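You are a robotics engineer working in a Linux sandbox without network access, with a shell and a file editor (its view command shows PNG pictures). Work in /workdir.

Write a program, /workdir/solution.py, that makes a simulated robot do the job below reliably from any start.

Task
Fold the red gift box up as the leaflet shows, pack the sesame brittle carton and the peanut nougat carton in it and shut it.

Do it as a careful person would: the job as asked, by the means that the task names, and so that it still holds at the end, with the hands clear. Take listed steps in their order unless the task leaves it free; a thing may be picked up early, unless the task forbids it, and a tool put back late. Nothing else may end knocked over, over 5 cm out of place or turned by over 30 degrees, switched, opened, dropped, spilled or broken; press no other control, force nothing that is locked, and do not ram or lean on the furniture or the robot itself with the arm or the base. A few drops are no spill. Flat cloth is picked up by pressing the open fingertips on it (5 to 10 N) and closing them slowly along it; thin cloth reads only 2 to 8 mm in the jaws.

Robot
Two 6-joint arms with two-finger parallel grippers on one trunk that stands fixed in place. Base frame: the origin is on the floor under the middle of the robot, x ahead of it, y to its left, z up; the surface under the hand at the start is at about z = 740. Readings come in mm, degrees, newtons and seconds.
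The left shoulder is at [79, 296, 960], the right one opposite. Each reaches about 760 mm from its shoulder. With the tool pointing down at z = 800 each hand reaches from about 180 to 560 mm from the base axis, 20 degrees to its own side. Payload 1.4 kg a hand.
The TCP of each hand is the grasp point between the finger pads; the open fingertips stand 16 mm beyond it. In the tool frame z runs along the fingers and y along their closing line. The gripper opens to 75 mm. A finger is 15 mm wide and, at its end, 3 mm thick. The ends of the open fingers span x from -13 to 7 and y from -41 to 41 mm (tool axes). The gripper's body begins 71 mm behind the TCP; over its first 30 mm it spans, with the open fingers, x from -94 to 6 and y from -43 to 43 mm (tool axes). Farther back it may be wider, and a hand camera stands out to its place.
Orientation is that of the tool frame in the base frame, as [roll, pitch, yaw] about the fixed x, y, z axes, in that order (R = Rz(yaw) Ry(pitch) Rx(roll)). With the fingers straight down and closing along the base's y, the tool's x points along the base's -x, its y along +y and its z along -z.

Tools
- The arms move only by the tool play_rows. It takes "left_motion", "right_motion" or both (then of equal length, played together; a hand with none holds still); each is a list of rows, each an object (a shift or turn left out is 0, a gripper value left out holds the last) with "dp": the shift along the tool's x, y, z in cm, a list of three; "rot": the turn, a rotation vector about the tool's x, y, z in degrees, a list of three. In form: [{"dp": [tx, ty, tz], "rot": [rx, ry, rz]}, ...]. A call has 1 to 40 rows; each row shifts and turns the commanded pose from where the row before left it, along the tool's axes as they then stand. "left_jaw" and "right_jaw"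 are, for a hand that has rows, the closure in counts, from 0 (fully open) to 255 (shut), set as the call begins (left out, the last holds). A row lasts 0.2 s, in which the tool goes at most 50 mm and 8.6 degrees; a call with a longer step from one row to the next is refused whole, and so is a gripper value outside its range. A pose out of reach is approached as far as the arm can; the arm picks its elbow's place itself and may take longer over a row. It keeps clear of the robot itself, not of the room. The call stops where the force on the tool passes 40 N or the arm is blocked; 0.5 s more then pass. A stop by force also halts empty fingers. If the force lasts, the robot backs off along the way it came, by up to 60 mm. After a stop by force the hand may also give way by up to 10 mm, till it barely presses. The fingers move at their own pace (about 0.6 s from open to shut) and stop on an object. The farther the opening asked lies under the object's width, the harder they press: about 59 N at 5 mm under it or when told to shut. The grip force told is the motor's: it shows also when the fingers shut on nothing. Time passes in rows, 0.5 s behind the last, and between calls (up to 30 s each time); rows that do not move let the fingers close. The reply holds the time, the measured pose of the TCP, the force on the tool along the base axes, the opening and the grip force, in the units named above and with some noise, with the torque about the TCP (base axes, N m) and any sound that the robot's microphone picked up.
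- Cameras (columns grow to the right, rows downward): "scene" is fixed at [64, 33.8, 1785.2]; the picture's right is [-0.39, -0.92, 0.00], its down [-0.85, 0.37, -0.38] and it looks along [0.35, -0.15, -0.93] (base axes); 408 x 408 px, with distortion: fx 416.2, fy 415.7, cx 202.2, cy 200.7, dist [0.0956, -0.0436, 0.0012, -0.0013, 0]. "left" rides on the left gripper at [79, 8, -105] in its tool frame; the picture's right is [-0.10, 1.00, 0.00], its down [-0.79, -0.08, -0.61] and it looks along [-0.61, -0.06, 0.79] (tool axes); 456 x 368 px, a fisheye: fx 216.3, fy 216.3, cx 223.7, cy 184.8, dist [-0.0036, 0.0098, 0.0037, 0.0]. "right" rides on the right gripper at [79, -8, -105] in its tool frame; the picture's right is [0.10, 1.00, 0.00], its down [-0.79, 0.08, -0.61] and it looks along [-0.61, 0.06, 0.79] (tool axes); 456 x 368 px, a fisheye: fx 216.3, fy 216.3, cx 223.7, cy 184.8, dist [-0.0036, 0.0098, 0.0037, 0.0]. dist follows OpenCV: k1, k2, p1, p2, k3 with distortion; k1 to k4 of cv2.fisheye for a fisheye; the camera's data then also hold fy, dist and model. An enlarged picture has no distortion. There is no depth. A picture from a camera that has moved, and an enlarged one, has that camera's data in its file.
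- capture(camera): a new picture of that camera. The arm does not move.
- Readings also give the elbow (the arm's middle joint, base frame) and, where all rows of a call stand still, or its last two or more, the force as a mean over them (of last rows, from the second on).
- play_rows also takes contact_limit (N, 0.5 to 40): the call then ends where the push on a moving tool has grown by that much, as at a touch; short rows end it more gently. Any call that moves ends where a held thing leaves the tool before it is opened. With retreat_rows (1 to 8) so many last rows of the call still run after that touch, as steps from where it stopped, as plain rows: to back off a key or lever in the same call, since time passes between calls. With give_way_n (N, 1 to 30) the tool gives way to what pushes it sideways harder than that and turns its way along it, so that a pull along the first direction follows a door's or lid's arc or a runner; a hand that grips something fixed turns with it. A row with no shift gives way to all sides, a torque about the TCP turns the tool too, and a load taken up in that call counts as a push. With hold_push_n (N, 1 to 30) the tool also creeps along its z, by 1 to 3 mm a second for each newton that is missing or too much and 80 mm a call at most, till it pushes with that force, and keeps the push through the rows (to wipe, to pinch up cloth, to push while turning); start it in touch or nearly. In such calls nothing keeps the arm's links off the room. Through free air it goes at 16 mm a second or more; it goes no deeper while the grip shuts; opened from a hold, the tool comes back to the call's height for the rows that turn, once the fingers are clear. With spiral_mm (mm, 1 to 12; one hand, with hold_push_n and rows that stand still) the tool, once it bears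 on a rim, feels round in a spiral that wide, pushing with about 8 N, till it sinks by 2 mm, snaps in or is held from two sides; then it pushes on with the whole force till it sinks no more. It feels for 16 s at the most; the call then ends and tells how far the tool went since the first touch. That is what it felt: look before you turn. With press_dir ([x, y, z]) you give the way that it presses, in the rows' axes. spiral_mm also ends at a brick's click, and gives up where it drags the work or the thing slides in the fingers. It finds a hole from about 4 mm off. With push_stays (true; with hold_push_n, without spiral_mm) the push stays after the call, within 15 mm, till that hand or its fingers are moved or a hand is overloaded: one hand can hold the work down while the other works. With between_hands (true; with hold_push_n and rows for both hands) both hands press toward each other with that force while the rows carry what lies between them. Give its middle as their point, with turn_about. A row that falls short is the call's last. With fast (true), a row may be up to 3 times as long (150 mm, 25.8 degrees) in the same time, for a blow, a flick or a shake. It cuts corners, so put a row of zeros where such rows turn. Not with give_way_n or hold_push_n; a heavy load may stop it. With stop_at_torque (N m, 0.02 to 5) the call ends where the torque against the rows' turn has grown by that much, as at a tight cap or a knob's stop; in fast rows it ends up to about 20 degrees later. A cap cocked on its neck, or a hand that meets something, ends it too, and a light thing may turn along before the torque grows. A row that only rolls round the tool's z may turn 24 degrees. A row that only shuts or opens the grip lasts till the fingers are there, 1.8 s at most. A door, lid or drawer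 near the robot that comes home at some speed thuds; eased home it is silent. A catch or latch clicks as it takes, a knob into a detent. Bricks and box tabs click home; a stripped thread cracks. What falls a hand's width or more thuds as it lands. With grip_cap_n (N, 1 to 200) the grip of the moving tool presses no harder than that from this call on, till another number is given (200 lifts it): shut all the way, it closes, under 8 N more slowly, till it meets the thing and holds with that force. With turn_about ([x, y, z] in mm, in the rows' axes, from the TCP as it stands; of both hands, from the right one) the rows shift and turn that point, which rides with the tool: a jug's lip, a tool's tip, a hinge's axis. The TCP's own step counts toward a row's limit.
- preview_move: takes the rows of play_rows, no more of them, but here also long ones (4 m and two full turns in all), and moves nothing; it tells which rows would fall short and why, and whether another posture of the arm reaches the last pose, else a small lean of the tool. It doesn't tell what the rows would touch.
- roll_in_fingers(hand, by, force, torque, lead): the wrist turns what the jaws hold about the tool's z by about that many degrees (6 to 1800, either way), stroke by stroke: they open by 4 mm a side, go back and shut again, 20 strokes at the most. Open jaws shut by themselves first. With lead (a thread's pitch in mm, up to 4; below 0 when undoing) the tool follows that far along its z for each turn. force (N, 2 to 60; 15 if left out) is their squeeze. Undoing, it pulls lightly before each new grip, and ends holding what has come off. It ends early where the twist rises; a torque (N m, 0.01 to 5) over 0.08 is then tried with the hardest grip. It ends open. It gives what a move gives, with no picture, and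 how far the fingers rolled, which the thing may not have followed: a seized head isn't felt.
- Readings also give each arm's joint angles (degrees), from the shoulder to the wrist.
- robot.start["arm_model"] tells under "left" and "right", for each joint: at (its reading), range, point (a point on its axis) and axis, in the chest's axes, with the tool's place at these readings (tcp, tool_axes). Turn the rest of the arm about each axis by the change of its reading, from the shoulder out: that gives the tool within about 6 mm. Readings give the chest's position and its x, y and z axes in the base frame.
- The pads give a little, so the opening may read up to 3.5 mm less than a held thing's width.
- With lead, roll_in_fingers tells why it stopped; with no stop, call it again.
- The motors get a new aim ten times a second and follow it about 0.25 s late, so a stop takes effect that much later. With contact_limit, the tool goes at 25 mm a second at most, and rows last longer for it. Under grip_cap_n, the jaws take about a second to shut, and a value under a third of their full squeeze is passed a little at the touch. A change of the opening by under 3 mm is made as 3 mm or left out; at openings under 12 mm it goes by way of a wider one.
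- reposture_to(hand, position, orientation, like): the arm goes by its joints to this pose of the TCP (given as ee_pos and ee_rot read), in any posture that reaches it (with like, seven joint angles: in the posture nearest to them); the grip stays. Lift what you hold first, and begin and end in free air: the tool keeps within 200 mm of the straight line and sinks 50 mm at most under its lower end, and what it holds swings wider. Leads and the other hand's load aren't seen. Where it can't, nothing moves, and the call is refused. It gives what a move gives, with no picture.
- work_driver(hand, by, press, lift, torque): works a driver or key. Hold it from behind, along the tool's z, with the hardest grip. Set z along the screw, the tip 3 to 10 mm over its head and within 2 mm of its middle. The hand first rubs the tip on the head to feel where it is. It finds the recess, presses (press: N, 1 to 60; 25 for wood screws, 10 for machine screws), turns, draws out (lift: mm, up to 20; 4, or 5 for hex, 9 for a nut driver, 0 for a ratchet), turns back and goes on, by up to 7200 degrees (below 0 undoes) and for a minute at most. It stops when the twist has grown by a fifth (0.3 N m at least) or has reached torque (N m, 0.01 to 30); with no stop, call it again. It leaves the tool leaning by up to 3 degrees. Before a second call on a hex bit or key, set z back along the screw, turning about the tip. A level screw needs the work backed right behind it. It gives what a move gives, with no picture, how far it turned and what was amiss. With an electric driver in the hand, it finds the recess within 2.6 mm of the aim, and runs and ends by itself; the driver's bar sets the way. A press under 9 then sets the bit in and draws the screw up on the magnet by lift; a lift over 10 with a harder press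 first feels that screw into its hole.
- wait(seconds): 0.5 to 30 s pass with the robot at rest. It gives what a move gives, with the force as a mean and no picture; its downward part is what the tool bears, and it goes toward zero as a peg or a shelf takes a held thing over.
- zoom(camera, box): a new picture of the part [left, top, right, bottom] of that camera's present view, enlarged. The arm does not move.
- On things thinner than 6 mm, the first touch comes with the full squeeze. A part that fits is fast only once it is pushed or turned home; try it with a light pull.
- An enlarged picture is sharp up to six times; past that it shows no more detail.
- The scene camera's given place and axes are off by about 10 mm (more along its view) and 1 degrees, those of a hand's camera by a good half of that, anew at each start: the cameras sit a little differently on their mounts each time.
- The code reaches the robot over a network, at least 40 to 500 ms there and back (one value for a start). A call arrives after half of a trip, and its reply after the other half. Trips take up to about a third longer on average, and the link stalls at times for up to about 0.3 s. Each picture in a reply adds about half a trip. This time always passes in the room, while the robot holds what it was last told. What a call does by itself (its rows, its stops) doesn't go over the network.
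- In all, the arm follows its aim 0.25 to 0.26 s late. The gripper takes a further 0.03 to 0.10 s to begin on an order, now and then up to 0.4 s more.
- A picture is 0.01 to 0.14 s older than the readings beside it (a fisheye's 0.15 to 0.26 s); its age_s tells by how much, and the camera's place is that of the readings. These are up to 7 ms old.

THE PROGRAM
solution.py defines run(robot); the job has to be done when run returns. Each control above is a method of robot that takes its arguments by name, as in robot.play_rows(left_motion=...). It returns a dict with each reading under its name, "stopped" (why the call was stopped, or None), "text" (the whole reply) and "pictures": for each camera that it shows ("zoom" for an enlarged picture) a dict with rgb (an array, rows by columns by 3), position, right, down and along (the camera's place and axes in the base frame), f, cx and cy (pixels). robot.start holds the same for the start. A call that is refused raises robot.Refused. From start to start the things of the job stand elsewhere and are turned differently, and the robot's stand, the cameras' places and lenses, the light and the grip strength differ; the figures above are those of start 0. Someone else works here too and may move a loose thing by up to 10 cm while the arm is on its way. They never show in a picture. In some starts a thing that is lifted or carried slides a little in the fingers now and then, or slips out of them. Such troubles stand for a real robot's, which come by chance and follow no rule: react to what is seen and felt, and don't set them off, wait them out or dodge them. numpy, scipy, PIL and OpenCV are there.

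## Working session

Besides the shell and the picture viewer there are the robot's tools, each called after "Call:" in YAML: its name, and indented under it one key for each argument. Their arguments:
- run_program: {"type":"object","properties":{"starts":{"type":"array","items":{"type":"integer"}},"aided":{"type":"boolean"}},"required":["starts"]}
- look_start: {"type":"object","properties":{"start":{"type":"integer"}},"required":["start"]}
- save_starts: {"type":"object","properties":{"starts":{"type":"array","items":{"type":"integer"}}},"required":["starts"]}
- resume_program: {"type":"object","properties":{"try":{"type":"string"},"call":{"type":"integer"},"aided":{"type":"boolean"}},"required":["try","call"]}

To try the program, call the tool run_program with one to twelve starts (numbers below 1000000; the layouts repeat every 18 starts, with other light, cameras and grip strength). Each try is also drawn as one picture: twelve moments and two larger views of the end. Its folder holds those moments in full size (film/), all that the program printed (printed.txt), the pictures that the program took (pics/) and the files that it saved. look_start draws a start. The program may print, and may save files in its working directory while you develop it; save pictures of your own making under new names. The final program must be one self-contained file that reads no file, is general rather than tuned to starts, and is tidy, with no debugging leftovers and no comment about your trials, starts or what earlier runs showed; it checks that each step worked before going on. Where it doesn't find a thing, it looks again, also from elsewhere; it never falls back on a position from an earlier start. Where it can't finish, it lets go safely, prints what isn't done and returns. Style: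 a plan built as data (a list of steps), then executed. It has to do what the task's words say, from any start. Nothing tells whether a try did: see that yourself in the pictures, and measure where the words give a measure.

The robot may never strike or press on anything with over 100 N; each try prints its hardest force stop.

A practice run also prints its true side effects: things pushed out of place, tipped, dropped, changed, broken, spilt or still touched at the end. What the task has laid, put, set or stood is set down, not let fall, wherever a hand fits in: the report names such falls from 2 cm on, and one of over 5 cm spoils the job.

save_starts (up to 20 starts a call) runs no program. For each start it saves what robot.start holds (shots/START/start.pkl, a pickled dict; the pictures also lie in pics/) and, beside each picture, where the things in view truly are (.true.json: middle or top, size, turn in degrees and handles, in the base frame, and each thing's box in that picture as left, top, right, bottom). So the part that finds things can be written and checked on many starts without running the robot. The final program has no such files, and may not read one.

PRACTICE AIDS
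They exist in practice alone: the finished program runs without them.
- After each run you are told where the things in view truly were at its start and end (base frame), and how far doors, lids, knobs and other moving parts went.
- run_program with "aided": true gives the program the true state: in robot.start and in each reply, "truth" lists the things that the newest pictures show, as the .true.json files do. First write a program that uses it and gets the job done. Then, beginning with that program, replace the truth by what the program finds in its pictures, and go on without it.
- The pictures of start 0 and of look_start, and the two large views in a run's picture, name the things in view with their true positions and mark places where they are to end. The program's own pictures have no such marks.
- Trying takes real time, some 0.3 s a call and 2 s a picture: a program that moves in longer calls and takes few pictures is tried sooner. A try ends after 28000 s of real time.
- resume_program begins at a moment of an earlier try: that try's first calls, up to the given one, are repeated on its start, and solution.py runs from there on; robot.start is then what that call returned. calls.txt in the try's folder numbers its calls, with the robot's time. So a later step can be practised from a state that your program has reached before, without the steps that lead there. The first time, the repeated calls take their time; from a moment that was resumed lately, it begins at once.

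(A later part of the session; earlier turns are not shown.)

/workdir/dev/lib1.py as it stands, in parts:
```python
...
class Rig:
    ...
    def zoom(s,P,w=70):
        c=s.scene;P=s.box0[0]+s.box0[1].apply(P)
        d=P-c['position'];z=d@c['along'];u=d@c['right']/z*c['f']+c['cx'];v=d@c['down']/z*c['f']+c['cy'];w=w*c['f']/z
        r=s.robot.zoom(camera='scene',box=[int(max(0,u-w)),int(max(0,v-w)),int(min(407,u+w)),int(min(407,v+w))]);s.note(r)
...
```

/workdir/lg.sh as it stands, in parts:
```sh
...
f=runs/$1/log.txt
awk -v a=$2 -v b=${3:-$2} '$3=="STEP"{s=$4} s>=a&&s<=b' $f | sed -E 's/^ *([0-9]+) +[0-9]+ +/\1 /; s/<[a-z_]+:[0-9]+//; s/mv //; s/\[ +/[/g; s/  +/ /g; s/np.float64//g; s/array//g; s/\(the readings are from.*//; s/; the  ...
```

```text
truly, parts that move: red gift box left outer wall turns from 90 (shut) to 0 (open) degrees: -0 at the start, -0.3 to 90.5 on the way, 89.5 at the end; red gift box back wall turns from 90 (shut) to 0 (open) degrees: -0 at the start, -0.2 to 92.1 on the way, 91.3 at the end; red gift box front wall turns from 90 (shut) to 0 (open) degrees: 0 at the start, 0 to 145.4 on the way, 89.1 at the end; red gift box left back ear turns from 90 (shut) to 0 (open) degrees: 0 at the start, -49.6 to 160 on the way, 89.5 at the end; red gift box left front ear turns from 90 (shut) to 0 (open) degrees: -0 at the start, -8.9 to 163.1 on the way, 89.5 at the end; red gift box left wall top turns from 90 (shut) to 0 (open) degrees: 0 at the start, -0.7 to 103.7 on the way, 88.5 at the end; red gift box right outer wall turns from 90 (shut) to 0 (open) degrees: -0 at the start, -2.3 to 90.5 on the way, 89.5 at the end; red gift box left inner wall turns from 90 (shut) to 0 (open) degrees: 0 at the start, -0.3 to 107.8 on the way, 90.8 at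 the end
OK step 20 t=1164 real=1243

start 1024: the program ran to its end; ended at 1284 s after 656 calls; force stops 0; side effects: none; picture: runs/084_start1024/film.png
truly, at the start (base frame, mm): red gift box middle [307.0, -94.0, 741.0], turned -55.0 degrees; sesame brittle carton middle [457.0, 134.0, 750.0], turned -90.0 degrees; red gift box inside top [311.0, -92.0, 742.0], turned -55.0 degrees; peanut nougat carton middle [363.0, 185.0, 749.0], turned -85.0 degrees; red gift box right outer wall middle [369.0, -182.0, 741.0], turned to -0.0 degrees (shut 90.0, open 0.0); red gift box right wall top middle [387.0, -208.0, 741.0], turned to -0.0 degrees (shut 90.0, open 0.0); red gift box right back ear middle [430.0, -130.0, 741.0], turned to -0.0 degrees (shut 90.0, open 0.0); red gift box right inner wall middle [404.0, -233.0, 741.0], turned to -0.0 degrees (shut 90.0, open 0.0); red gift box right front ear middle [298.0, -222.0, 741.0], turned to -0.0 degrees (shut 90.0, open 0.0); red gift box left lid wing middle [391.0, 75.0, 741.0], turned to 0.0 degrees (shut 90.0, open 0.0); red gift box back wall middle [375.0, -47.0, 741.0], turned to -0.0 degrees (shut 90.0, open 0.0); red gift box front wall middle [240.0, -141.0, 741.0], turned to -0.0 degrees (shut 90.0, open 0.0); red gift box left back ear middle [317.0, 34.0, 741.0], turned to 0.0 degrees (shut 90.0, open 0.0); red gift box right lid wing middle [495.0, -75.0, 741.0], turned to 0.0 degrees (shut 90.0, open 0.0); red gift box lid middle [442.0, -1.0, 741.0], turned to -0.0 degrees (shut 90.0, open 0.0); red gift box tuck flap middle [506.0, 44.0, 741.0], turned to -0.0 degrees (shut 90.0, open 0.0)
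truly, at the end (base frame, mm): red gift box middle [360.0, -1.0, 741.0], turned -89.0 degrees; red gift box right wall top middle [361.0, -77.0, 799.0], turned to 88.2 degrees (shut 90.0, open 0.0); red gift box left wall top middle [359.0, 75.0, 799.0], turned to 87.6 degrees (shut 90.0, open 0.0); red gift box right lid wing middle [359.0, -72.0, 777.0], turned to 88.9 degrees (shut 90.0, open 0.0); red gift box right outer wall middle [361.0, -80.0, 770.0], turned to 89.5 degrees (shut 90.0, open 0.0); red gift box left lid wing middle [358.0, 69.0, 777.0], turned to 88.9 degrees (shut 90.0, open 0.0); red gift box right inner wall middle [361.0, -75.0, 771.0], turned to 91.1 degrees (shut 90.0, open 0.0); red gift box left outer wall middle [359.0, 77.0, 770.0], turned to 89.5 degrees (shut 90.0, open 0.0); red gift box left inner wall middle [359.0, 72.0, 771.0], turned to 91.7 degrees (shut 90.0, open 0.0); red gift box right back ear middle [390.0, -77.0, 768.0], turned to 89.5 degrees (shut 90.0, open 0.0); red gift box lid middle [360.0, -1.0, 798.0], turned to 89.6 degrees (shut 90.0, open 0.0); red gift box tuck flap middle [308.0, -2.0, 771.0], turned to 90.1 degrees (shut 90.0, open 0.0); red gift box front wall middle [306.0, -2.0, 770.0], turned to 89.1 degrees (shut 90.0, open 0.0); red gift box back wall middle [413.0, -1.0, 770.0], turned to 91.3 degrees (shut 90.0, open 0.0); green lead middle [272.0, 390.0, 742.0]; gift box leaflet middle [669.0, -27.0, 873.0], turned -80.0 degrees
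truly, parts that move: red gift box right outer wall turns from 90 (shut) to 0 (open) degrees: -0 at the start, -0.5 to 90.5 on the way, 89.5 at the end; red gift box right wall top turns from 90 (shut) to 0 (open) degrees: -0 at the start, -0.3 to 102.8 on the way, 88.2 at the end; red gift box right back ear turns from 90 (shut) to 0 (open) degrees: -0 at the start, -39.5 to 166 on the way, 89.5 at the end; red gift box right inner wall turns from 90 (shut) to 0 (open) degrees: -0 at the start, -0 to 108.7 on the way, 91.1 at the end; red gift box right front ear turns from 90 (shut) to 0 (open) degrees: -0 at the start, -9.8 to 160.8 on the way, 89.5 at the end; red gift box left lid wing turns from 90 (shut) to 0 (open) degrees: 0 at the start, -1.2 to 107.5 on the way, 88.9 at the end; red gift box back wall turns from 90 (shut) to 0 (open) degrees: -0 at the start, -0.4 to 97.2 on the way, 91.3 at the end; red gift box front wall turns from 90 (shut) to 0 (open) degrees: -0 at the start, -0 to 145.8 on the way, 89.1 at the end
OK step 20 t=1283 real=1375

start 1008: the program ran to its end; ended at 1188 s after 522 calls; force stops 0; side effects: none; picture: runs/084_start1008/film.png
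truly, at the start (base frame, mm): red gift box middle [400.0, -45.0, 741.0], turned -127.0 degrees; sesame brittle carton middle [547.0, 163.0, 749.0], turned -32.0 degrees; red gift box inside top [404.0, -48.0, 742.0], turned -127.0 degrees; peanut nougat carton middle [327.0, 317.0, 749.0], turned -29.0 degrees; price ticket middle [386.0, -440.0, 768.0], turned -90.0 degrees; ticket rest middle [385.0, -440.0, 749.0], turned -90.0 degrees; catch cup middle [335.0, -548.0, 757.0], turned -82.0 degrees; wheel housing middle [465.0, -540.0, 783.0], turned -96.0 degrees; purple lead middle [372.0, 550.0, 742.0]; green lead middle [372.0, 440.0, 742.0]; red gift box right inner wall middle [299.0, -181.0, 741.0], turned to 0.0 degrees (shut 90.0, open 0.0); dispenser stand middle [433.0, -680.0, 790.0], turned -90.0 degrees; purple round plug middle [492.0, 528.0, 746.0], turned -90.0 degrees; green flat plug middle [491.0, 462.0, 745.0], turned -90.0 degrees; red gift box right wall top middle [317.0, -156.0, 741.0], turned to 0.0 degrees (shut 90.0, open 0.0); purple flat plug middle [491.0, 572.0, 745.0], turned -90.0 degrees
truly, at the end (base frame, mm): red gift box middle [336.0, -5.0, 741.0], turned -90.0 degrees; red gift box right wall top middle [335.0, -81.0, 799.0], turned to 88.2 degrees (shut 90.0, open 0.0); red gift box left wall top middle [336.0, 72.0, 799.0], turned to 88.0 degrees (shut 90.0, open 0.0); red gift box right lid wing middle [334.0, -75.0, 775.0], turned to 89.0 degrees (shut 90.0, open 0.0); red gift box right outer wall middle [335.0, -83.0, 770.0], turned to 89.5 degrees (shut 90.0, open 0.0); red gift box left outer wall middle [336.0, 74.0, 770.0], turned to 89.5 degrees (shut 90.0, open 0.0); red gift box right inner wall middle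 [335.0, -78.0, 771.0], turned to 91.1 degrees (shut 90.0, open 0.0); red gift box left inner wall middle [336.0, 69.0, 771.0], turned to 91.2 degrees (shut 90.0, open 0.0); red gift box right back ear middle [365.0, -81.0, 768.0], turned to 89.5 degrees (shut 90.0, open 0.0); red gift box lid middle [336.0, -5.0, 797.0], turned to 90.9 degrees (shut 90.0, open 0.0); red gift box front wall middle [282.0, -4.0, 770.0], turned to 89.1 degrees (shut 90.0, open 0.0); red gift box back wall middle [389.0, -5.0, 770.0], turned to 91.3 degrees (shut 90.0, open 0.0); ticket rest middle [385.0, -440.0, 749.0], turned -90.0 degrees; green lead middle [372.0, 440.0, 742.0]; green round plug middle [492.0, 418.0, 746.0], turned -90.0 degrees; green flat plug middle [491.0, 462.0, 745.0], turned -90.0 degrees
truly, parts that move: red gift box right inner wall turns from 90 (shut) to 0 (open) degrees: 0 at the start, 0 to 109.4 on the way, 91.1 at the end; red gift box right wall top turns from 90 (shut) to 0 (open) degrees: 0 at the start, -0.3 to 103.4 on the way, 88.2 at the end; red gift box right outer wall turns from 90 (shut) to 0 (open) degrees: -0 at the start, -2.8 to 90.5 on the way, 89.5 at the end; red gift box right back ear turns from 90 (shut) to 0 (open) degrees: 0 at the start, -55.8 to 166.5 on the way, 89.5 at the end; red gift box right front ear turns from 90 (shut) to 0 (open) degrees: -0 at the start, -7.7 to 162.3 on the way, 89.5 at the end; red gift box left front ear turns from 90 (shut) to 0 (open) degrees: -0 at the start, -7.7 to 162.3 on the way, 89.5 at the end; red gift box right lid wing turns from 90 (shut) to 0 (open) degrees: 0 at the start, 0 to 108.3 on the way, 89 at the end; red gift box back wall turns from 90 (shut) to 0 (open) degrees: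 -0 at the start, -0.6 to 92.9 on the way, 91.3 at the end
OK step 20 t=1186 real=1238

start 1010: the program ran to its end; ended at 1067 s after 582 calls; force stops 0; side effects: none; picture: runs/084_start1010/film.png
truly, at the start (base frame, mm): red gift box middle [433.0, -195.0, 741.0], turned -114.0 degrees; sesame brittle carton middle [371.0, 37.0, 749.0], turned -6.0 degrees; red gift box inside top [436.0, -197.0, 742.0], turned -114.0 degrees; peanut nougat carton middle [554.0, 164.0, 749.0], turned 149.0 degrees; red gift box front wall middle [358.0, -162.0, 741.0], turned to 0.0 degrees (shut 90.0, open 0.0); red gift box right front ear middle [319.0, -253.0, 741.0], turned to -0.0 degrees (shut 90.0, open 0.0); purple lead middle [422.0, 400.0, 742.0]; red gift box right outer wall middle [389.0, -294.0, 741.0], turned to -0.0 degrees (shut 90.0, open 0.0); red gift box right wall top middle [376.0, -322.0, 741.0], turned to 0.0 degrees (shut 90.0, open 0.0); red gift box left front ear middle [399.0, -72.0, 741.0], turned to -0.0 degrees (shut 90.0, open 0.0); red gift box right inner wall middle [364.0, -351.0, 741.0], turned to 0.0 degrees (shut 90.0, open 0.0); red gift box left outer wall middle [476.0, -97.0, 741.0], turned to -0.0 degrees (shut 90.0, open 0.0); red gift box back wall middle [508.0, -229.0, 741.0], turned to -0.0 degrees (shut 90.0, open 0.0); red gift box right back ear middle [466.0, -319.0, 741.0], turned to 0.0 degrees (shut 90.0, open 0.0); purple flat plug middle [541.0, 422.0, 745.0], turned -90.0 degrees; green lead middle [422.0, 290.0, 742.0]
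truly, at the end (base frame, mm): sesame brittle carton middle [392.0, 2.0, 751.0], turned 88.0 degrees; red gift box inside top [365.0, -8.0, 742.0], turned -91.0 degrees; red gift box left wall top middle [362.0, 68.0, 799.0], turned to 87.9 degrees (shut 90.0, open 0.0); red gift box right wall top middle [360.0, -84.0, 799.0], turned to 88.1 degrees (shut 90.0, open 0.0); red gift box left front ear middle [331.0, 69.0, 769.0], turned to 89.5 degrees (shut 90.0, open 0.0); red gift box left outer wall middle [362.0, 71.0, 770.0], turned to 89.5 degrees (shut 90.0, open 0.0); red gift box left inner wall middle [361.0, 65.0, 771.0], turned to 91.4 degrees (shut 90.0, open 0.0); red gift box right outer wall middle [360.0, -86.0, 770.0], turned to 89.5 degrees (shut 90.0, open 0.0); red gift box right inner wall middle [360.0, -81.0, 771.0], turned to 91.1 degrees (shut 90.0, open 0.0); red gift box lid middle [361.0, -8.0, 797.0], turned to 91.0 degrees (shut 90.0, open 0.0); red gift box front wall middle [307.0, -7.0, 770.0], turned to 89.1 degrees (shut 90.0, open 0.0); green lead middle [422.0, 290.0, 742.0]; green round plug middle [542.0, 268.0, 746.0], turned -90.0 degrees; purple lead middle [422.0, 400.0, 742.0]; green flat plug middle [541.0, 312.0, 745.0], turned -90.0 degrees; purple round plug middle [542.0, 378.0, 746.0], turned -90.0 degrees
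truly, parts that move: red gift box front wall turns from 90 (shut) to 0 (open) degrees: 0 at the start, 0 to 144.4 on the way, 89.1 at the end; red gift box right front ear turns from 90 (shut) to 0 (open) degrees: -0 at the start, -6.9 to 159.8 on the way, 89.5 at the end; red gift box right outer wall turns from 90 (shut) to 0 (open) degrees: -0 at the start, -2.3 to 90.5 on the way, 89.5 at the end; red gift box right wall top turns from 90 (shut) to 0 (open) degrees: 0 at the start, -0.3 to 102.4 on the way, 88.1 at the end; red gift box left front ear turns from 90 (shut) to 0 (open) degrees: -0 at the start, -6.9 to 163.7 on the way, 89.5 at the end; red gift box right inner wall turns from 90 (shut) to 0 (open) degrees: 0 at the start, 0 to 103.5 on the way, 91.1 at the end; red gift box left outer wall turns from 90 (shut) to 0 (open) degrees: -0 at the start, -1.4 to 90.5 on the way, 89.5 at the end; red gift box back wall turns from 90 (shut) to 0 (open) degrees: -0 at the start, -0.4 to 92.1 on the way, 91.3 at the end
OK step 20 t=1067 real=1190

start 1013: the program ran to its end; ended at 1050 s after 582 calls; force stops 0; side effects: none; picture: runs/084_start1013/film.png
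truly, at the start (base frame, mm): red gift box middle [349.0, -107.0, 741.0], turned -79.0 degrees; sesame brittle carton middle [383.0, 131.0, 750.0], turned -133.0 degrees; red gift box inside top [353.0, -106.0, 742.0], turned -79.0 degrees; peanut nougat carton middle [559.0, 123.0, 749.0], turned 86.0 degrees; red gift box right outer wall middle [371.0, -212.0, 741.0], turned to -0.0 degrees (shut 90.0, open 0.0); purple lead middle [372.0, 450.0, 742.0]; red gift box right wall top middle [377.0, -243.0, 741.0], turned to -0.0 degrees (shut 90.0, open 0.0); red gift box right back ear middle [448.0, -188.0, 741.0], turned to 0.0 degrees (shut 90.0, open 0.0); red gift box right front ear middle [290.0, -220.0, 741.0], turned to -0.0 degrees (shut 90.0, open 0.0); red gift box back wall middle [430.0, -90.0, 741.0], turned to 0.0 degrees (shut 90.0, open 0.0); red gift box front wall middle [269.0, -123.0, 741.0], turned to -0.0 degrees (shut 90.0, open 0.0); red gift box right inner wall middle [383.0, -273.0, 741.0], turned to -0.0 degrees (shut 90.0, open 0.0); purple flat plug middle [491.0, 472.0, 745.0], turned -90.0 degrees; red gift box left outer wall middle [328.0, -1.0, 741.0], turned to -0.0 degrees (shut 90.0, open 0.0); red gift box right lid wing middle [529.0, -164.0, 741.0], turned to 0.0 degrees (shut 90.0, open 0.0); red gift box lid middle [510.0, -74.0, 741.0], turned to -0.0 degrees (shut 90.0, open 0.0)
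truly, at the end (base frame, mm): red gift box middle [353.0, -3.0, 741.0], turned -89.0 degrees; sesame brittle carton middle [384.0, -5.0, 751.0], turned 91.0 degrees; red gift box inside top [357.0, -3.0, 742.0], turned -89.0 degrees; red gift box right wall top middle [354.0, -80.0, 799.0], turned to 87.5 degrees (shut 90.0, open 0.0); red gift box left wall top middle [351.0, 73.0, 799.0], turned to 88.2 degrees (shut 90.0, open 0.0); red gift box right outer wall middle [354.0, -82.0, 770.0], turned to 89.5 degrees (shut 90.0, open 0.0); red gift box left outer wall middle [351.0, 75.0, 770.0], turned to 89.5 degrees (shut 90.0, open 0.0); red gift box right inner wall middle [354.0, -77.0, 771.0], turned to 91.8 degrees (shut 90.0, open 0.0); red gift box left inner wall middle [351.0, 70.0, 771.0], turned to 91.1 degrees (shut 90.0, open 0.0); red gift box left back ear middle [381.0, 73.0, 768.0], turned to 89.5 degrees (shut 90.0, open 0.0); red gift box lid middle [353.0, -3.0, 797.0], turned to 90.9 degrees (shut 90.0, open 0.0); red gift box front wall middle [299.0, -5.0, 770.0], turned to 89.1 degrees (shut 90.0, open 0.0); red gift box back wall middle [406.0, -2.0, 770.0], turned to 91.3 degrees (shut 90.0, open 0.0); green lead middle [372.0, 340.0, 742.0]; green flat plug middle [491.0, 362.0, 745.0], turned -90.0 degrees; purple lead middle [372.0, 450.0, 742.0]
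truly, parts that move: red gift box right outer wall turns from 90 (shut) to 0 (open) degrees: -0 at the start, -2.7 to 90.5 on the way, 89.5 at the end; red gift box right wall top turns from 90 (shut) to 0 (open) degrees: -0 at the start, -0.3 to 103.6 on the way, 87.5 at the end; red gift box right back ear turns from 90 (shut) to 0 (open) degrees: 0 at the start, -47.9 to 164.8 on the way, 89.5 at the end; red gift box right front ear turns from 90 (shut) to 0 (open) degrees: -0 at the start, -8.4 to 160.9 on the way, 89.5 at the end; red gift box back wall turns from 90 (shut) to 0 (open) degrees: 0 at the start, -0.2 to 91.8 on the way, 91.3 at the end; red gift box front wall turns from 90 (shut) to 0 (open) degrees: -0 at the start, -0 to 145.2 on the way, 89.1 at the end; red gift box right inner wall turns from 90 (shut) to 0 (open) degrees: -0 at the start, -0 to 103.6 on the way, 91.8 at the end; red gift box left outer wall turns from 90 (shut) to 0 (open) degrees: -0 at the start, -1.1 to 90.5 on the way, 89.5 at the end
OK step 20 t=1050 real=1200

start 1014: the program ran to its end; ended at 1271 s after 569 calls; force stops 0; side effects: none; picture: runs/084_start1014/film.png
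truly, at the start (base frame, mm): red gift box middle [289.0, -189.0, 741.0], turned -97.0 degrees; sesame brittle carton middle [291.0, 102.0, 749.0], turned 45.0 degrees; red gift box inside top [293.0, -190.0, 742.0], turned -97.0 degrees; peanut nougat carton middle [467.0, 106.0, 749.0], turned 11.0 degrees; red gift box back wall middle [371.0, -199.0, 741.0], turned to -0.0 degrees (shut 90.0, open 0.0); purple lead middle [322.0, 400.0, 742.0]; red gift box right back ear middle [357.0, -298.0, 741.0], turned to 0.0 degrees (shut 90.0, open 0.0); red gift box right outer wall middle [276.0, -296.0, 741.0], turned to -0.0 degrees (shut 90.0, open 0.0); red gift box lid middle [452.0, -210.0, 741.0], turned to -0.0 degrees (shut 90.0, open 0.0); red gift box left back ear middle [382.0, -101.0, 741.0], turned to 0.0 degrees (shut 90.0, open 0.0); red gift box right wall top middle [272.0, -327.0, 741.0], turned to 0.0 degrees (shut 90.0, open 0.0); red gift box front wall middle [208.0, -179.0, 741.0], turned to 0.0 degrees (shut 90.0, open 0.0); red gift box left outer wall middle [303.0, -82.0, 741.0], turned to -0.0 degrees (shut 90.0, open 0.0); red gift box right lid wing middle [442.0, -301.0, 741.0], turned to 0.0 degrees (shut 90.0, open 0.0); green lead middle [322.0, 290.0, 742.0]; red gift box right front ear middle [196.0, -277.0, 741.0], turned to -0.0 degrees (shut 90.0, open 0.0)
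truly, at the end (base frame, mm): red gift box middle [341.0, -9.0, 741.0], turned -95.0 degrees; red gift box right wall top middle [334.0, -85.0, 799.0], turned to 88.4 degrees (shut 90.0, open 0.0); red gift box left wall top middle [348.0, 67.0, 799.0], turned to 88.4 degrees (shut 90.0, open 0.0); red gift box right lid wing middle [333.0, -79.0, 777.0], turned to 88.9 degrees (shut 90.0, open 0.0); red gift box right outer wall middle [333.0, -87.0, 770.0], turned to 89.5 degrees (shut 90.0, open 0.0); red gift box right inner wall middle [334.0, -82.0, 771.0], turned to 90.9 degrees (shut 90.0, open 0.0); red gift box left lid wing middle [347.0, 61.0, 777.0], turned to 88.9 degrees (shut 90.0, open 0.0); red gift box left outer wall middle [349.0, 69.0, 770.0], turned to 89.5 degrees (shut 90.0, open 0.0); red gift box left back ear middle [378.0, 64.0, 768.0], turned to 89.5 degrees (shut 90.0, open 0.0); red gift box lid middle [341.0, -9.0, 798.0], turned to 89.5 degrees (shut 90.0, open 0.0); red gift box front wall middle [287.0, -4.0, 770.0], turned to 89.1 degrees (shut 90.0, open 0.0); green lead middle [322.0, 290.0, 742.0]; red gift box back wall middle [394.0, -14.0, 770.0], turned to 91.3 degrees (shut 90.0, open 0.0); green round plug middle [442.0, 268.0, 746.0], turned -90.0 degrees; green flat plug middle [441.0, 312.0, 745.0], turned -90.0 degrees; purple lead middle [322.0, 400.0, 742.0]
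truly, parts that move: red gift box back wall turns from 90 (shut) to 0 (open) degrees: -0 at the start, -0.2 to 91.7 on the way, 91.3 at the end; red gift box right back ear turns from 90 (shut) to 0 (open) degrees: 0 at the start, -40.4 to 165.8 on the way, 89.5 at the end; red gift box right outer wall turns from 90 (shut) to 0 (open) degrees: -0 at the start, -2.2 to 90.5 on the way, 89.5 at the end; red gift box lid turns from 90 (shut) to 0 (open) degrees: -0 at the start, -59 to 89.5 on the way, 89.5 at the end; red gift box left back ear turns from 90 (shut) to 0 (open) degrees: 0 at the start, -40.4 to 160.5 on the way, 89.5 at the end; red gift box right wall top turns from 90 (shut) to 0 (open) degrees: 0 at the start, -0.2 to 103.4 on the way, 88.4 at the end; red gift box front wall turns from 90 (shut) to 0 (open) degrees: 0 at the start, 0 to 145.1 on the way, 89.1 at the end; red gift box left outer wall turns from 90 (shut) to 0 (open) degrees: -0 at the start, -1.8 to 90.5 on the way, 89.5 at the end
OK step 20 t=1270 real=1325 again 2

start 1015: the program ran to its end; ended at 1311 s after 591 calls; force stops 0; side effects: none; picture: runs/084_start1015/film.png
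truly, at the start (base frame, mm): red gift box middle [437.0, -29.0, 741.0], turned 131.0 degrees; sesame brittle carton middle [384.0, 239.0, 749.0], turned -18.0 degrees; red gift box inside top [434.0, -32.0, 742.0], turned 131.0 degrees; peanut nougat carton middle [539.0, 169.0, 749.0], turned 22.0 degrees; price ticket middle [386.0, -440.0, 768.0], turned -90.0 degrees; wheel housing middle [465.0, -540.0, 783.0], turned -96.0 degrees; catch cup middle [335.0, -549.0, 757.0], turned -82.0 degrees; ticket rest middle [385.0, -440.0, 749.0], turned -90.0 degrees; purple lead middle [372.0, 550.0, 742.0]; green lead middle [372.0, 440.0, 742.0]; dispenser stand middle [433.0, -680.0, 790.0], turned -90.0 degrees; red gift box left lid wing middle [371.0, -206.0, 741.0], turned to 0.0 degrees (shut 90.0, open 0.0); purple round plug middle [492.0, 528.0, 746.0], turned -90.0 degrees; green flat plug middle [491.0, 462.0, 745.0], turned -90.0 degrees; green round plug middle [492.0, 418.0, 746.0], turned -90.0 degrees; purple flat plug middle [491.0, 572.0, 745.0], turned -90.0 degrees
truly, at the end (base frame, mm): red gift box middle [338.0, -1.0, 741.0], turned -92.0 degrees; red gift box right wall top middle [336.0, -78.0, 799.0], turned to 87.9 degrees (shut 90.0, open 0.0); red gift box left wall top middle [340.0, 75.0, 799.0], turned to 88.2 degrees (shut 90.0, open 0.0); red gift box right lid wing middle [334.0, -72.0, 777.0], turned to 88.9 degrees (shut 90.0, open 0.0); red gift box right outer wall middle [335.0, -80.0, 770.0], turned to 89.5 degrees (shut 90.0, open 0.0); red gift box right inner wall middle [336.0, -75.0, 771.0], turned to 91.4 degrees (shut 90.0, open 0.0); red gift box left lid wing middle [339.0, 69.0, 777.0], turned to 88.9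 degrees (shut 90.0, open 0.0); red gift box left outer wall middle [340.0, 77.0, 770.0], turned to 89.5 degrees (shut 90.0, open 0.0); red gift box left inner wall middle [340.0, 72.0, 771.0], turned to 91.1 degrees (shut 90.0, open 0.0); red gift box left back ear middle [370.0, 74.0, 768.0], turned to 89.5 degrees (shut 90.0, open 0.0); red gift box lid middle [338.0, -1.0, 798.0], turned to 89.5 degrees (shut 90.0, open 0.0); red gift box front wall middle [284.0, 0.0, 770.0], turned to 89.1 degrees (shut 90.0, open 0.0); red gift box back wall middle [391.0, -3.0, 770.0], turned to 91.3 degrees (shut 90.0, open 0.0); price ticket middle [386.0, -440.0, 768.0], turned -90.0 degrees; ticket rest middle [385.0, -440.0, 749.0], turned -90.0 degrees; green lead middle [372.0, 440.0, 742.0]
truly, parts that move: red gift box left lid wing turns from 90 (shut) to 0 (open) degrees: 0 at the start, -1.3 to 106.7 on the way, 88.9 at the end; red gift box tuck flap turns from 90 (shut) to 0 (open) degrees: -0 at the start, -0 to 140.1 on the way, 90.1 at the end; red gift box lid turns from 90 (shut) to 0 (open) degrees: -0 at the start, -59.3 to 89.5 on the way, 89.5 at the end; red gift box right inner wall turns from 90 (shut) to 0 (open) degrees: 0 at the start, 0 to 110 on the way, 91.4 at the end; red gift box right wall top turns from 90 (shut) to 0 (open) degrees: 0 at the start, -0.3 to 103.6 on the way, 87.9 at the end; red gift box back wall turns from 90 (shut) to 0 (open) degrees: -0 at the start, -0.4 to 91.5 on the way, 91.3 at the end; red gift box left back ear turns from 90 (shut) to 0 (open) degrees: 0 at the start, -49.4 to 158.6 on the way, 89.5 at the end; red gift box right lid wing turns from 90 (shut) to 0 (open) degrees: 0 at the start, 0 to 108.8 on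 the way, 88.9 at the end
OK step 20 t=1310 real=1402

start 1016: the program ran to its end; ended at 1212 s after 570 calls; force stops 0; side effects: none; picture: runs/084_start1016/film.png
truly, at the start (base frame, mm): red gift box middle [258.0, -35.0, 741.0], turned -94.0 degrees; sesame brittle carton middle [262.0, 158.0, 751.0], turned -119.0 degrees; red gift box inside top [262.0, -35.0, 742.0], turned -94.0 degrees; peanut nougat carton middle [420.0, 107.0, 749.0], turned -178.0 degrees; red gift box right back ear middle [331.0, -140.0, 741.0], turned to 0.0 degrees (shut 90.0, open 0.0); red gift box back wall middle [340.0, -41.0, 741.0], turned to -0.0 degrees (shut 90.0, open 0.0); red gift box right outer wall middle [250.0, -142.0, 741.0], turned to -0.0 degrees (shut 90.0, open 0.0); red gift box right wall top middle [248.0, -173.0, 741.0], turned to -0.0 degrees (shut 90.0, open 0.0); red gift box right lid wing middle [416.0, -138.0, 741.0], turned to 0.0 degrees (shut 90.0, open 0.0); red gift box lid middle [421.0, -47.0, 741.0], turned to -0.0 degrees (shut 90.0, open 0.0); red gift box right inner wall middle [245.0, -204.0, 741.0], turned to -0.0 degrees (shut 90.0, open 0.0); red gift box right front ear middle [170.0, -128.0, 741.0], turned to -0.0 degrees (shut 90.0, open 0.0); red gift box front wall middle [176.0, -29.0, 741.0], turned to 0.0 degrees (shut 90.0, open 0.0); red gift box left back ear middle [346.0, 58.0, 741.0], turned to 0.0 degrees (shut 90.0, open 0.0); red gift box left inner wall middle [270.0, 134.0, 741.0], turned to -0.0 degrees (shut 90.0, open 0.0); red gift box left outer wall middle [266.0, 73.0, 741.0], turned to -0.0 degrees (shut 90.0, open 0.0)
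truly, at the end (base frame, mm): red gift box middle [357.0, 0.0, 741.0], turned -90.0 degrees; red gift box right wall top middle [357.0, -77.0, 799.0], turned to 88.3 degrees (shut 90.0, open 0.0); red gift box left wall top middle [357.0, 76.0, 799.0], turned to 88.8 degrees (shut 90.0, open 0.0); red gift box right lid wing middle [356.0, -71.0, 775.0], turned to 89.0 degrees (shut 90.0, open 0.0); red gift box right outer wall middle [357.0, -79.0, 770.0], turned to 89.5 degrees (shut 90.0, open 0.0); red gift box left outer wall middle [357.0, 78.0, 770.0], turned to 89.5 degrees (shut 90.0, open 0.0); red gift box right inner wall middle [357.0, -74.0, 771.0], turned to 91.0 degrees (shut 90.0, open 0.0); red gift box left inner wall middle [357.0, 73.0, 771.0], turned to 90.4 degrees (shut 90.0, open 0.0); red gift box right back ear middle [386.0, -76.0, 768.0], turned to 89.5 degrees (shut 90.0, open 0.0); red gift box lid middle [357.0, 0.0, 797.0], turned to 90.9 degrees (shut 90.0, open 0.0); red gift box front wall middle [303.0, 0.0, 770.0], turned to 89.1 degrees (shut 90.0, open 0.0); red gift box tuck flap middle [305.0, 0.0, 769.0], turned to 88.7 degrees (shut 90.0, open 0.0); red gift box back wall middle [410.0, 0.0, 770.0], turned to 91.3 degrees (shut 90.0, open 0.0); green round plug middle [392.0, 318.0, 746.0], turned -90.0 degrees; green lead middle [272.0, 340.0, 742.0]; green flat plug middle [391.0, 362.0, 745.0], turned -90.0 degrees
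truly, parts that move: red gift box right back ear turns from 90 (shut) to 0 (open) degrees: 0 at the start, -51.5 to 167.4 on the way, 89.5 at the end; red gift box back wall turns from 90 (shut) to 0 (open) degrees: -0 at the start, -0.1 to 91.7 on the way, 91.3 at the end; red gift box right outer wall turns from 90 (shut) to 0 (open) degrees: -0 at the start, -2 to 90.5 on the way, 89.5 at the end; red gift box right wall top turns from 90 (shut) to 0 (open) degrees: -0 at the start, -0.3 to 103.1 on the way, 88.3 at the end; red gift box right lid wing turns from 90 (shut) to 0 (open) degrees: 0 at the start, 0 to 107.8 on the way, 89 at the end; red gift box lid turns from 90 (shut) to 0 (open) degrees: -0 at the start, -58.8 to 90.9 on the way, 90.9 at the end; red gift box right inner wall turns from 90 (shut) to 0 (open) degrees: -0 at the start, -0 to 109.4 on the way, 91 at the end; red gift box right front ear turns from 90 (shut) to 0 (open) degrees: -0 at the start, -8.3 to 161.2 on the way, 89.5 at the end
OK step 20 t=1211 real=1349

start 1017: the program ran to its end; ended at 1284 s after 548 calls; force stops 0; side effects: none; picture: runs/084_start1017/film.png
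truly, at the start (base frame, mm): red gift box middle [355.0, -129.0, 741.0], turned -98.0 degrees; sesame brittle carton middle [377.0, 206.0, 749.0], turned 6.0 degrees; red gift box inside top [359.0, -130.0, 742.0], turned -98.0 degrees; peanut nougat carton middle [438.0, 36.0, 751.0], turned 150.0 degrees; red gift box right outer wall middle [340.0, -235.0, 741.0], turned to -0.0 degrees (shut 90.0, open 0.0); red gift box right wall top middle [336.0, -266.0, 741.0], turned to -0.0 degrees (shut 90.0, open 0.0); red gift box right front ear middle [261.0, -216.0, 741.0], turned to -0.0 degrees (shut 90.0, open 0.0); red gift box right inner wall middle [331.0, -297.0, 741.0], turned to -0.0 degrees (shut 90.0, open 0.0); red gift box right back ear middle [421.0, -239.0, 741.0], turned to 0.0 degrees (shut 90.0, open 0.0); purple lead middle [372.0, 400.0, 742.0]; red gift box front wall middle [274.0, -117.0, 741.0], turned to -0.0 degrees (shut 90.0, open 0.0); red gift box back wall middle [437.0, -141.0, 741.0], turned to 0.0 degrees (shut 90.0, open 0.0); green lead middle [372.0, 290.0, 742.0]; red gift box right lid wing middle [506.0, -243.0, 741.0], turned to 0.0 degrees (shut 90.0, open 0.0); red gift box lid middle [518.0, -152.0, 741.0], turned to -0.0 degrees (shut 90.0, open 0.0); red gift box left outer wall middle [371.0, -23.0, 741.0], turned to -0.0 degrees (shut 90.0, open 0.0)
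truly, at the end (base frame, mm): red gift box middle [356.0, 1.0, 741.0], turned -90.0 degrees; red gift box right wall top middle [356.0, -76.0, 799.0], turned to 87.7 degrees (shut 90.0, open 0.0); red gift box left wall top middle [356.0, 77.0, 799.0], turned to 88.5 degrees (shut 90.0, open 0.0); red gift box right outer wall middle [356.0, -78.0, 770.0], turned to 89.5 degrees (shut 90.0, open 0.0); red gift box right lid wing middle [355.0, -70.0, 775.0], turned to 89.0 degrees (shut 90.0, open 0.0); red gift box right inner wall middle [356.0, -73.0, 771.0], turned to 91.6 degrees (shut 90.0, open 0.0); red gift box left outer wall middle [356.0, 79.0, 770.0], turned to 89.5 degrees (shut 90.0, open 0.0); red gift box left inner wall middle [356.0, 74.0, 771.0], turned to 90.8 degrees (shut 90.0, open 0.0); red gift box right back ear middle [385.0, -76.0, 768.0], turned to 89.5 degrees (shut 90.0, open 0.0); red gift box lid middle [356.0, 1.0, 797.0], turned to 90.9 degrees (shut 90.0, open 0.0); red gift box front wall middle [302.0, 1.0, 770.0], turned to 89.1 degrees (shut 90.0, open 0.0); green lead middle [372.0, 290.0, 742.0]; red gift box back wall middle [409.0, 0.0, 770.0], turned to 91.3 degrees (shut 90.0, open 0.0); green round plug middle [492.0, 268.0, 746.0], turned -90.0 degrees; green flat plug middle [491.0, 312.0, 745.0], turned -90.0 degrees; purple lead middle [372.0, 400.0, 742.0]
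truly, parts that move: red gift box right outer wall turns from 90 (shut) to 0 (open) degrees: -0 at the start, -2 to 90.5 on the way, 89.5 at the end; red gift box right wall top turns from 90 (shut) to 0 (open) degrees: -0 at the start, -0.3 to 103.3 on the way, 87.7 at the end; red gift box right front ear turns from 90 (shut) to 0 (open) degrees: -0 at the start, -9 to 159.9 on the way, 89.5 at the end; red gift box right inner wall turns from 90 (shut) to 0 (open) degrees: -0 at the start, -0 to 105.5 on the way, 91.6 at the end; red gift box right back ear turns from 90 (shut) to 0 (open) degrees: 0 at the start, -60.5 to 165.9 on the way, 89.5 at the end; red gift box front wall turns from 90 (shut) to 0 (open) degrees: -0 at the start, -0 to 145.4 on the way, 89.1 at the end; red gift box back wall turns from 90 (shut) to 0 (open) degrees: 0 at the start, -0.3 to 92.5 on the way, 91.3 at the end; red gift box right lid wing turns from 90 (shut) to 0 (open) degrees: 0 at the start, 0 to 107.2 on the way, 89 at the end
OK step 20 t=1282 real=1336

start 1018: the program ran to its end; ended at 1176 s after 637 calls; force stops 0; side effects: none; picture: runs/084_start1018/film.png
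truly, at the start (base frame, mm): red gift box middle [435.0, -26.0, 741.0], turned 158.0 degrees; sesame brittle carton middle [254.0, 164.0, 749.0], turned -81.0 degrees; red gift box inside top [433.0, -30.0, 742.0], turned 158.0 degrees; peanut nougat carton middle [499.0, 225.0, 749.0], turned 158.0 degrees; red gift box right back ear middle [312.0, -63.0, 741.0], turned to 0.0 degrees (shut 90.0, open 0.0); red gift box right lid wing middle [287.0, -144.0, 741.0], turned to 0.0 degrees (shut 90.0, open 0.0); red gift box back wall middle [404.0, -102.0, 741.0], turned to -0.0 degrees (shut 90.0, open 0.0); red gift box lid middle [373.0, -177.0, 741.0], turned to -0.0 degrees (shut 90.0, open 0.0); red gift box right outer wall middle [336.0, 15.0, 741.0], turned to -0.0 degrees (shut 90.0, open 0.0); red gift box right wall top middle [307.0, 27.0, 741.0], turned to 0.0 degrees (shut 90.0, open 0.0); red gift box right inner wall middle [278.0, 39.0, 741.0], turned to 0.0 degrees (shut 90.0, open 0.0); red gift box tuck flap middle [343.0, -250.0, 741.0], turned to -0.0 degrees (shut 90.0, open 0.0); red gift box left lid wing middle [457.0, -213.0, 741.0], turned to 0.0 degrees (shut 90.0, open 0.0); red gift box left back ear middle [496.0, -138.0, 741.0], turned to 0.0 degrees (shut 90.0, open 0.0); red gift box right front ear middle [374.0, 87.0, 741.0], turned to -0.0 degrees (shut 90.0, open 0.0); purple lead middle [322.0, 500.0, 742.0]
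truly, at the end (base frame, mm): red gift box middle [341.0, -2.0, 741.0], turned -91.0 degrees; red gift box right wall top middle [339.0, -78.0, 799.0], turned to 87.9 degrees (shut 90.0, open 0.0); red gift box left wall top middle [342.0, 74.0, 799.0], turned to 87.5 degrees (shut 90.0, open 0.0); red gift box right outer wall middle [339.0, -80.0, 770.0], turned to 89.5 degrees (shut 90.0, open 0.0); red gift box right inner wall middle [340.0, -75.0, 771.0], turned to 91.4 degrees (shut 90.0, open 0.0); red gift box left lid wing middle [341.0, 68.0, 775.0], turned to 89.0 degrees (shut 90.0, open 0.0); red gift box left outer wall middle [342.0, 77.0, 770.0], turned to 89.5 degrees (shut 90.0, open 0.0); red gift box left inner wall middle [342.0, 71.0, 771.0], turned to 91.7 degrees (shut 90.0, open 0.0); red gift box left back ear middle [372.0, 74.0, 768.0], turned to 89.5 degrees (shut 90.0, open 0.0); red gift box lid middle [341.0, -2.0, 797.0], turned to 90.9 degrees (shut 90.0, open 0.0); red gift box front wall middle [287.0, -1.0, 770.0], turned to 89.1 degrees (shut 90.0, open 0.0); red gift box back wall middle [394.0, -3.0, 770.0], turned to 91.3 degrees (shut 90.0, open 0.0); green lead middle [322.0, 390.0, 742.0]; green round plug middle [442.0, 368.0, 746.0], turned -90.0 degrees; green flat plug middle [441.0, 412.0, 745.0], turned -90.0 degrees; price ticket middle [336.0, -490.0, 768.0], turned -90.0 degrees
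truly, parts that move: red gift box right back ear turns from 90 (shut) to 0 (open) degrees: 0 at the start, -47.9 to 166.5 on the way, 89.5 at the end; red gift box right lid wing turns from 90 (shut) to 0 (open) degrees: 0 at the start, 0 to 108 on the way, 89 at the end; red gift box back wall turns from 90 (shut) to 0 (open) degrees: -0 at the start, -0.5 to 91.8 on the way, 91.3 at the end; red gift box lid turns from 90 (shut) to 0 (open) degrees: -0 at the start, -59.4 to 90.9 on the way, 90.9 at the end; red gift box right outer wall turns from 90 (shut) to 0 (open) degrees: -0 at the start, -2.3 to 90.5 on the way, 89.5 at the end; red gift box right wall top turns from 90 (shut) to 0 (open) degrees: 0 at the start, -0.3 to 103 on the way, 87.9 at the end; red gift box right inner wall turns from 90 (shut) to 0 (open) degrees: 0 at the start, 0 to 110.2 on the way, 91.4 at the end; red gift box tuck flap turns from 90 (shut) to 0 (open) degrees: -0 at the start, -0 to 139.6 on the way, 88.6 at the end
OK step 20 t=1176 real=1376 again 3 | again 6
```

View /workdir/runs/084_start1024/film.png

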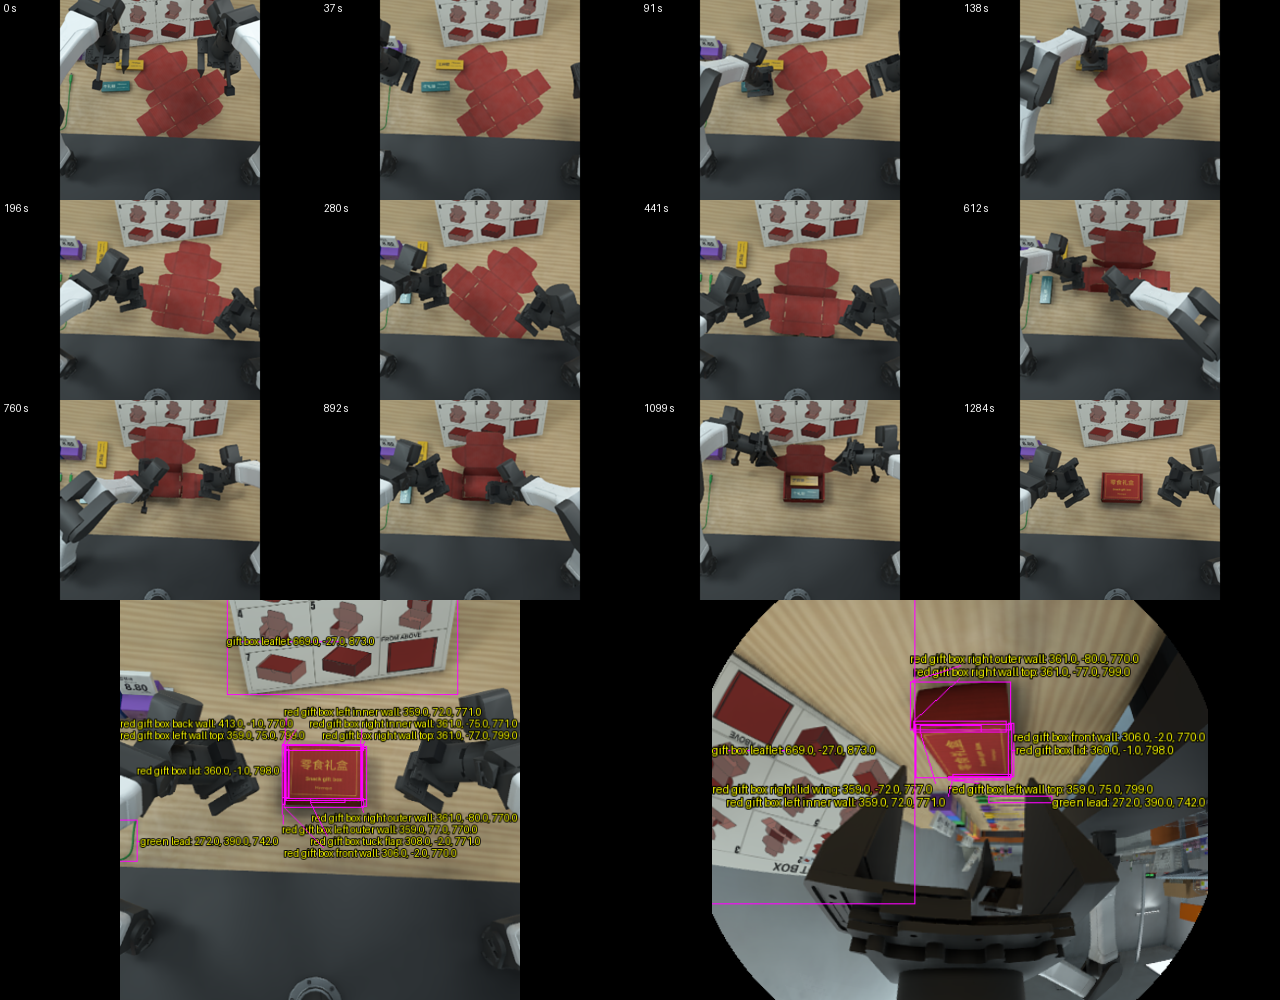

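```bash
cd /workdir; cp -r src src_v6; ls pics | head -30; for f in runs/084*/log.txt; do echo "== ${f:9:9}"; grep -E "carton (find|take|check)" $f | awk '{printf "%s %s %s|", $1, substr($4,1,4), $5; for(i=7;i<=11;i++) printf " %s",$i; print ""}' | sed -E 's/\(array\(//; s/np.float64//; s/[][(),]//g' | awk '{n=substr($3,1,6); d=sqrt(($4-x[n])^2+($5-y[n])^2); if((n in x) && d>12 && $2=="take") print "  jump",$0,d; x[n]=$4;y[n]=$5}'; grep -E "!!" $f | cut -c1-120; done
```

```text
m0.png
m1.png
rect0.png
== start1008
== start1009
== start1010
  jump 495 take peanut| 584.7 201.9 151.1 18.0 None 14.151
== start1011
== start1012
== start1013
== start1014
 183  351 !! again lift a wing
== start1015
== start1016
== start1017
== start1018
 201  304 !! again lift the front wall
 310  523 !! again raise the front wall
== start1024
```

```bash
cd /workdir && ls runs | head -8; ls runs/002*/pics 2>/dev/null | grep png | head -20; ls runs/001*/pics 2>/dev/null | grep png | head; grep -rl -i leaflet dev/*.py | head
```

```text
002_start0
003_start0
004_start14
005_start14
006_start14
007_start14
008_start14
009_start1
000_left.png
000_right.png
000_scene.png
001_zoom.png
002_zoom.png
003_zoom.png
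004_zoom.png
005_zoom.png
006_zoom.png
007_zoom.png
008_zoom.png
009_zoom.png
010_zoom.png
011_zoom.png
```

```bash
cd /workdir && python3 - <<'E'
import cv2,numpy as np,glob
fs=sorted(glob.glob('runs/002_start0/pics/*zoom.png'))
ims=[cv2.resize(cv2.imread(f),(240,200)) for f in fs]
ims+=[ims[0]*0]*(12-len(ims))
cv2.imwrite('/tmp/z.png',np.vstack([np.hstack(ims[i:i+4]) for i in (0,4,8)]))
E
```

```text
(no output)
```

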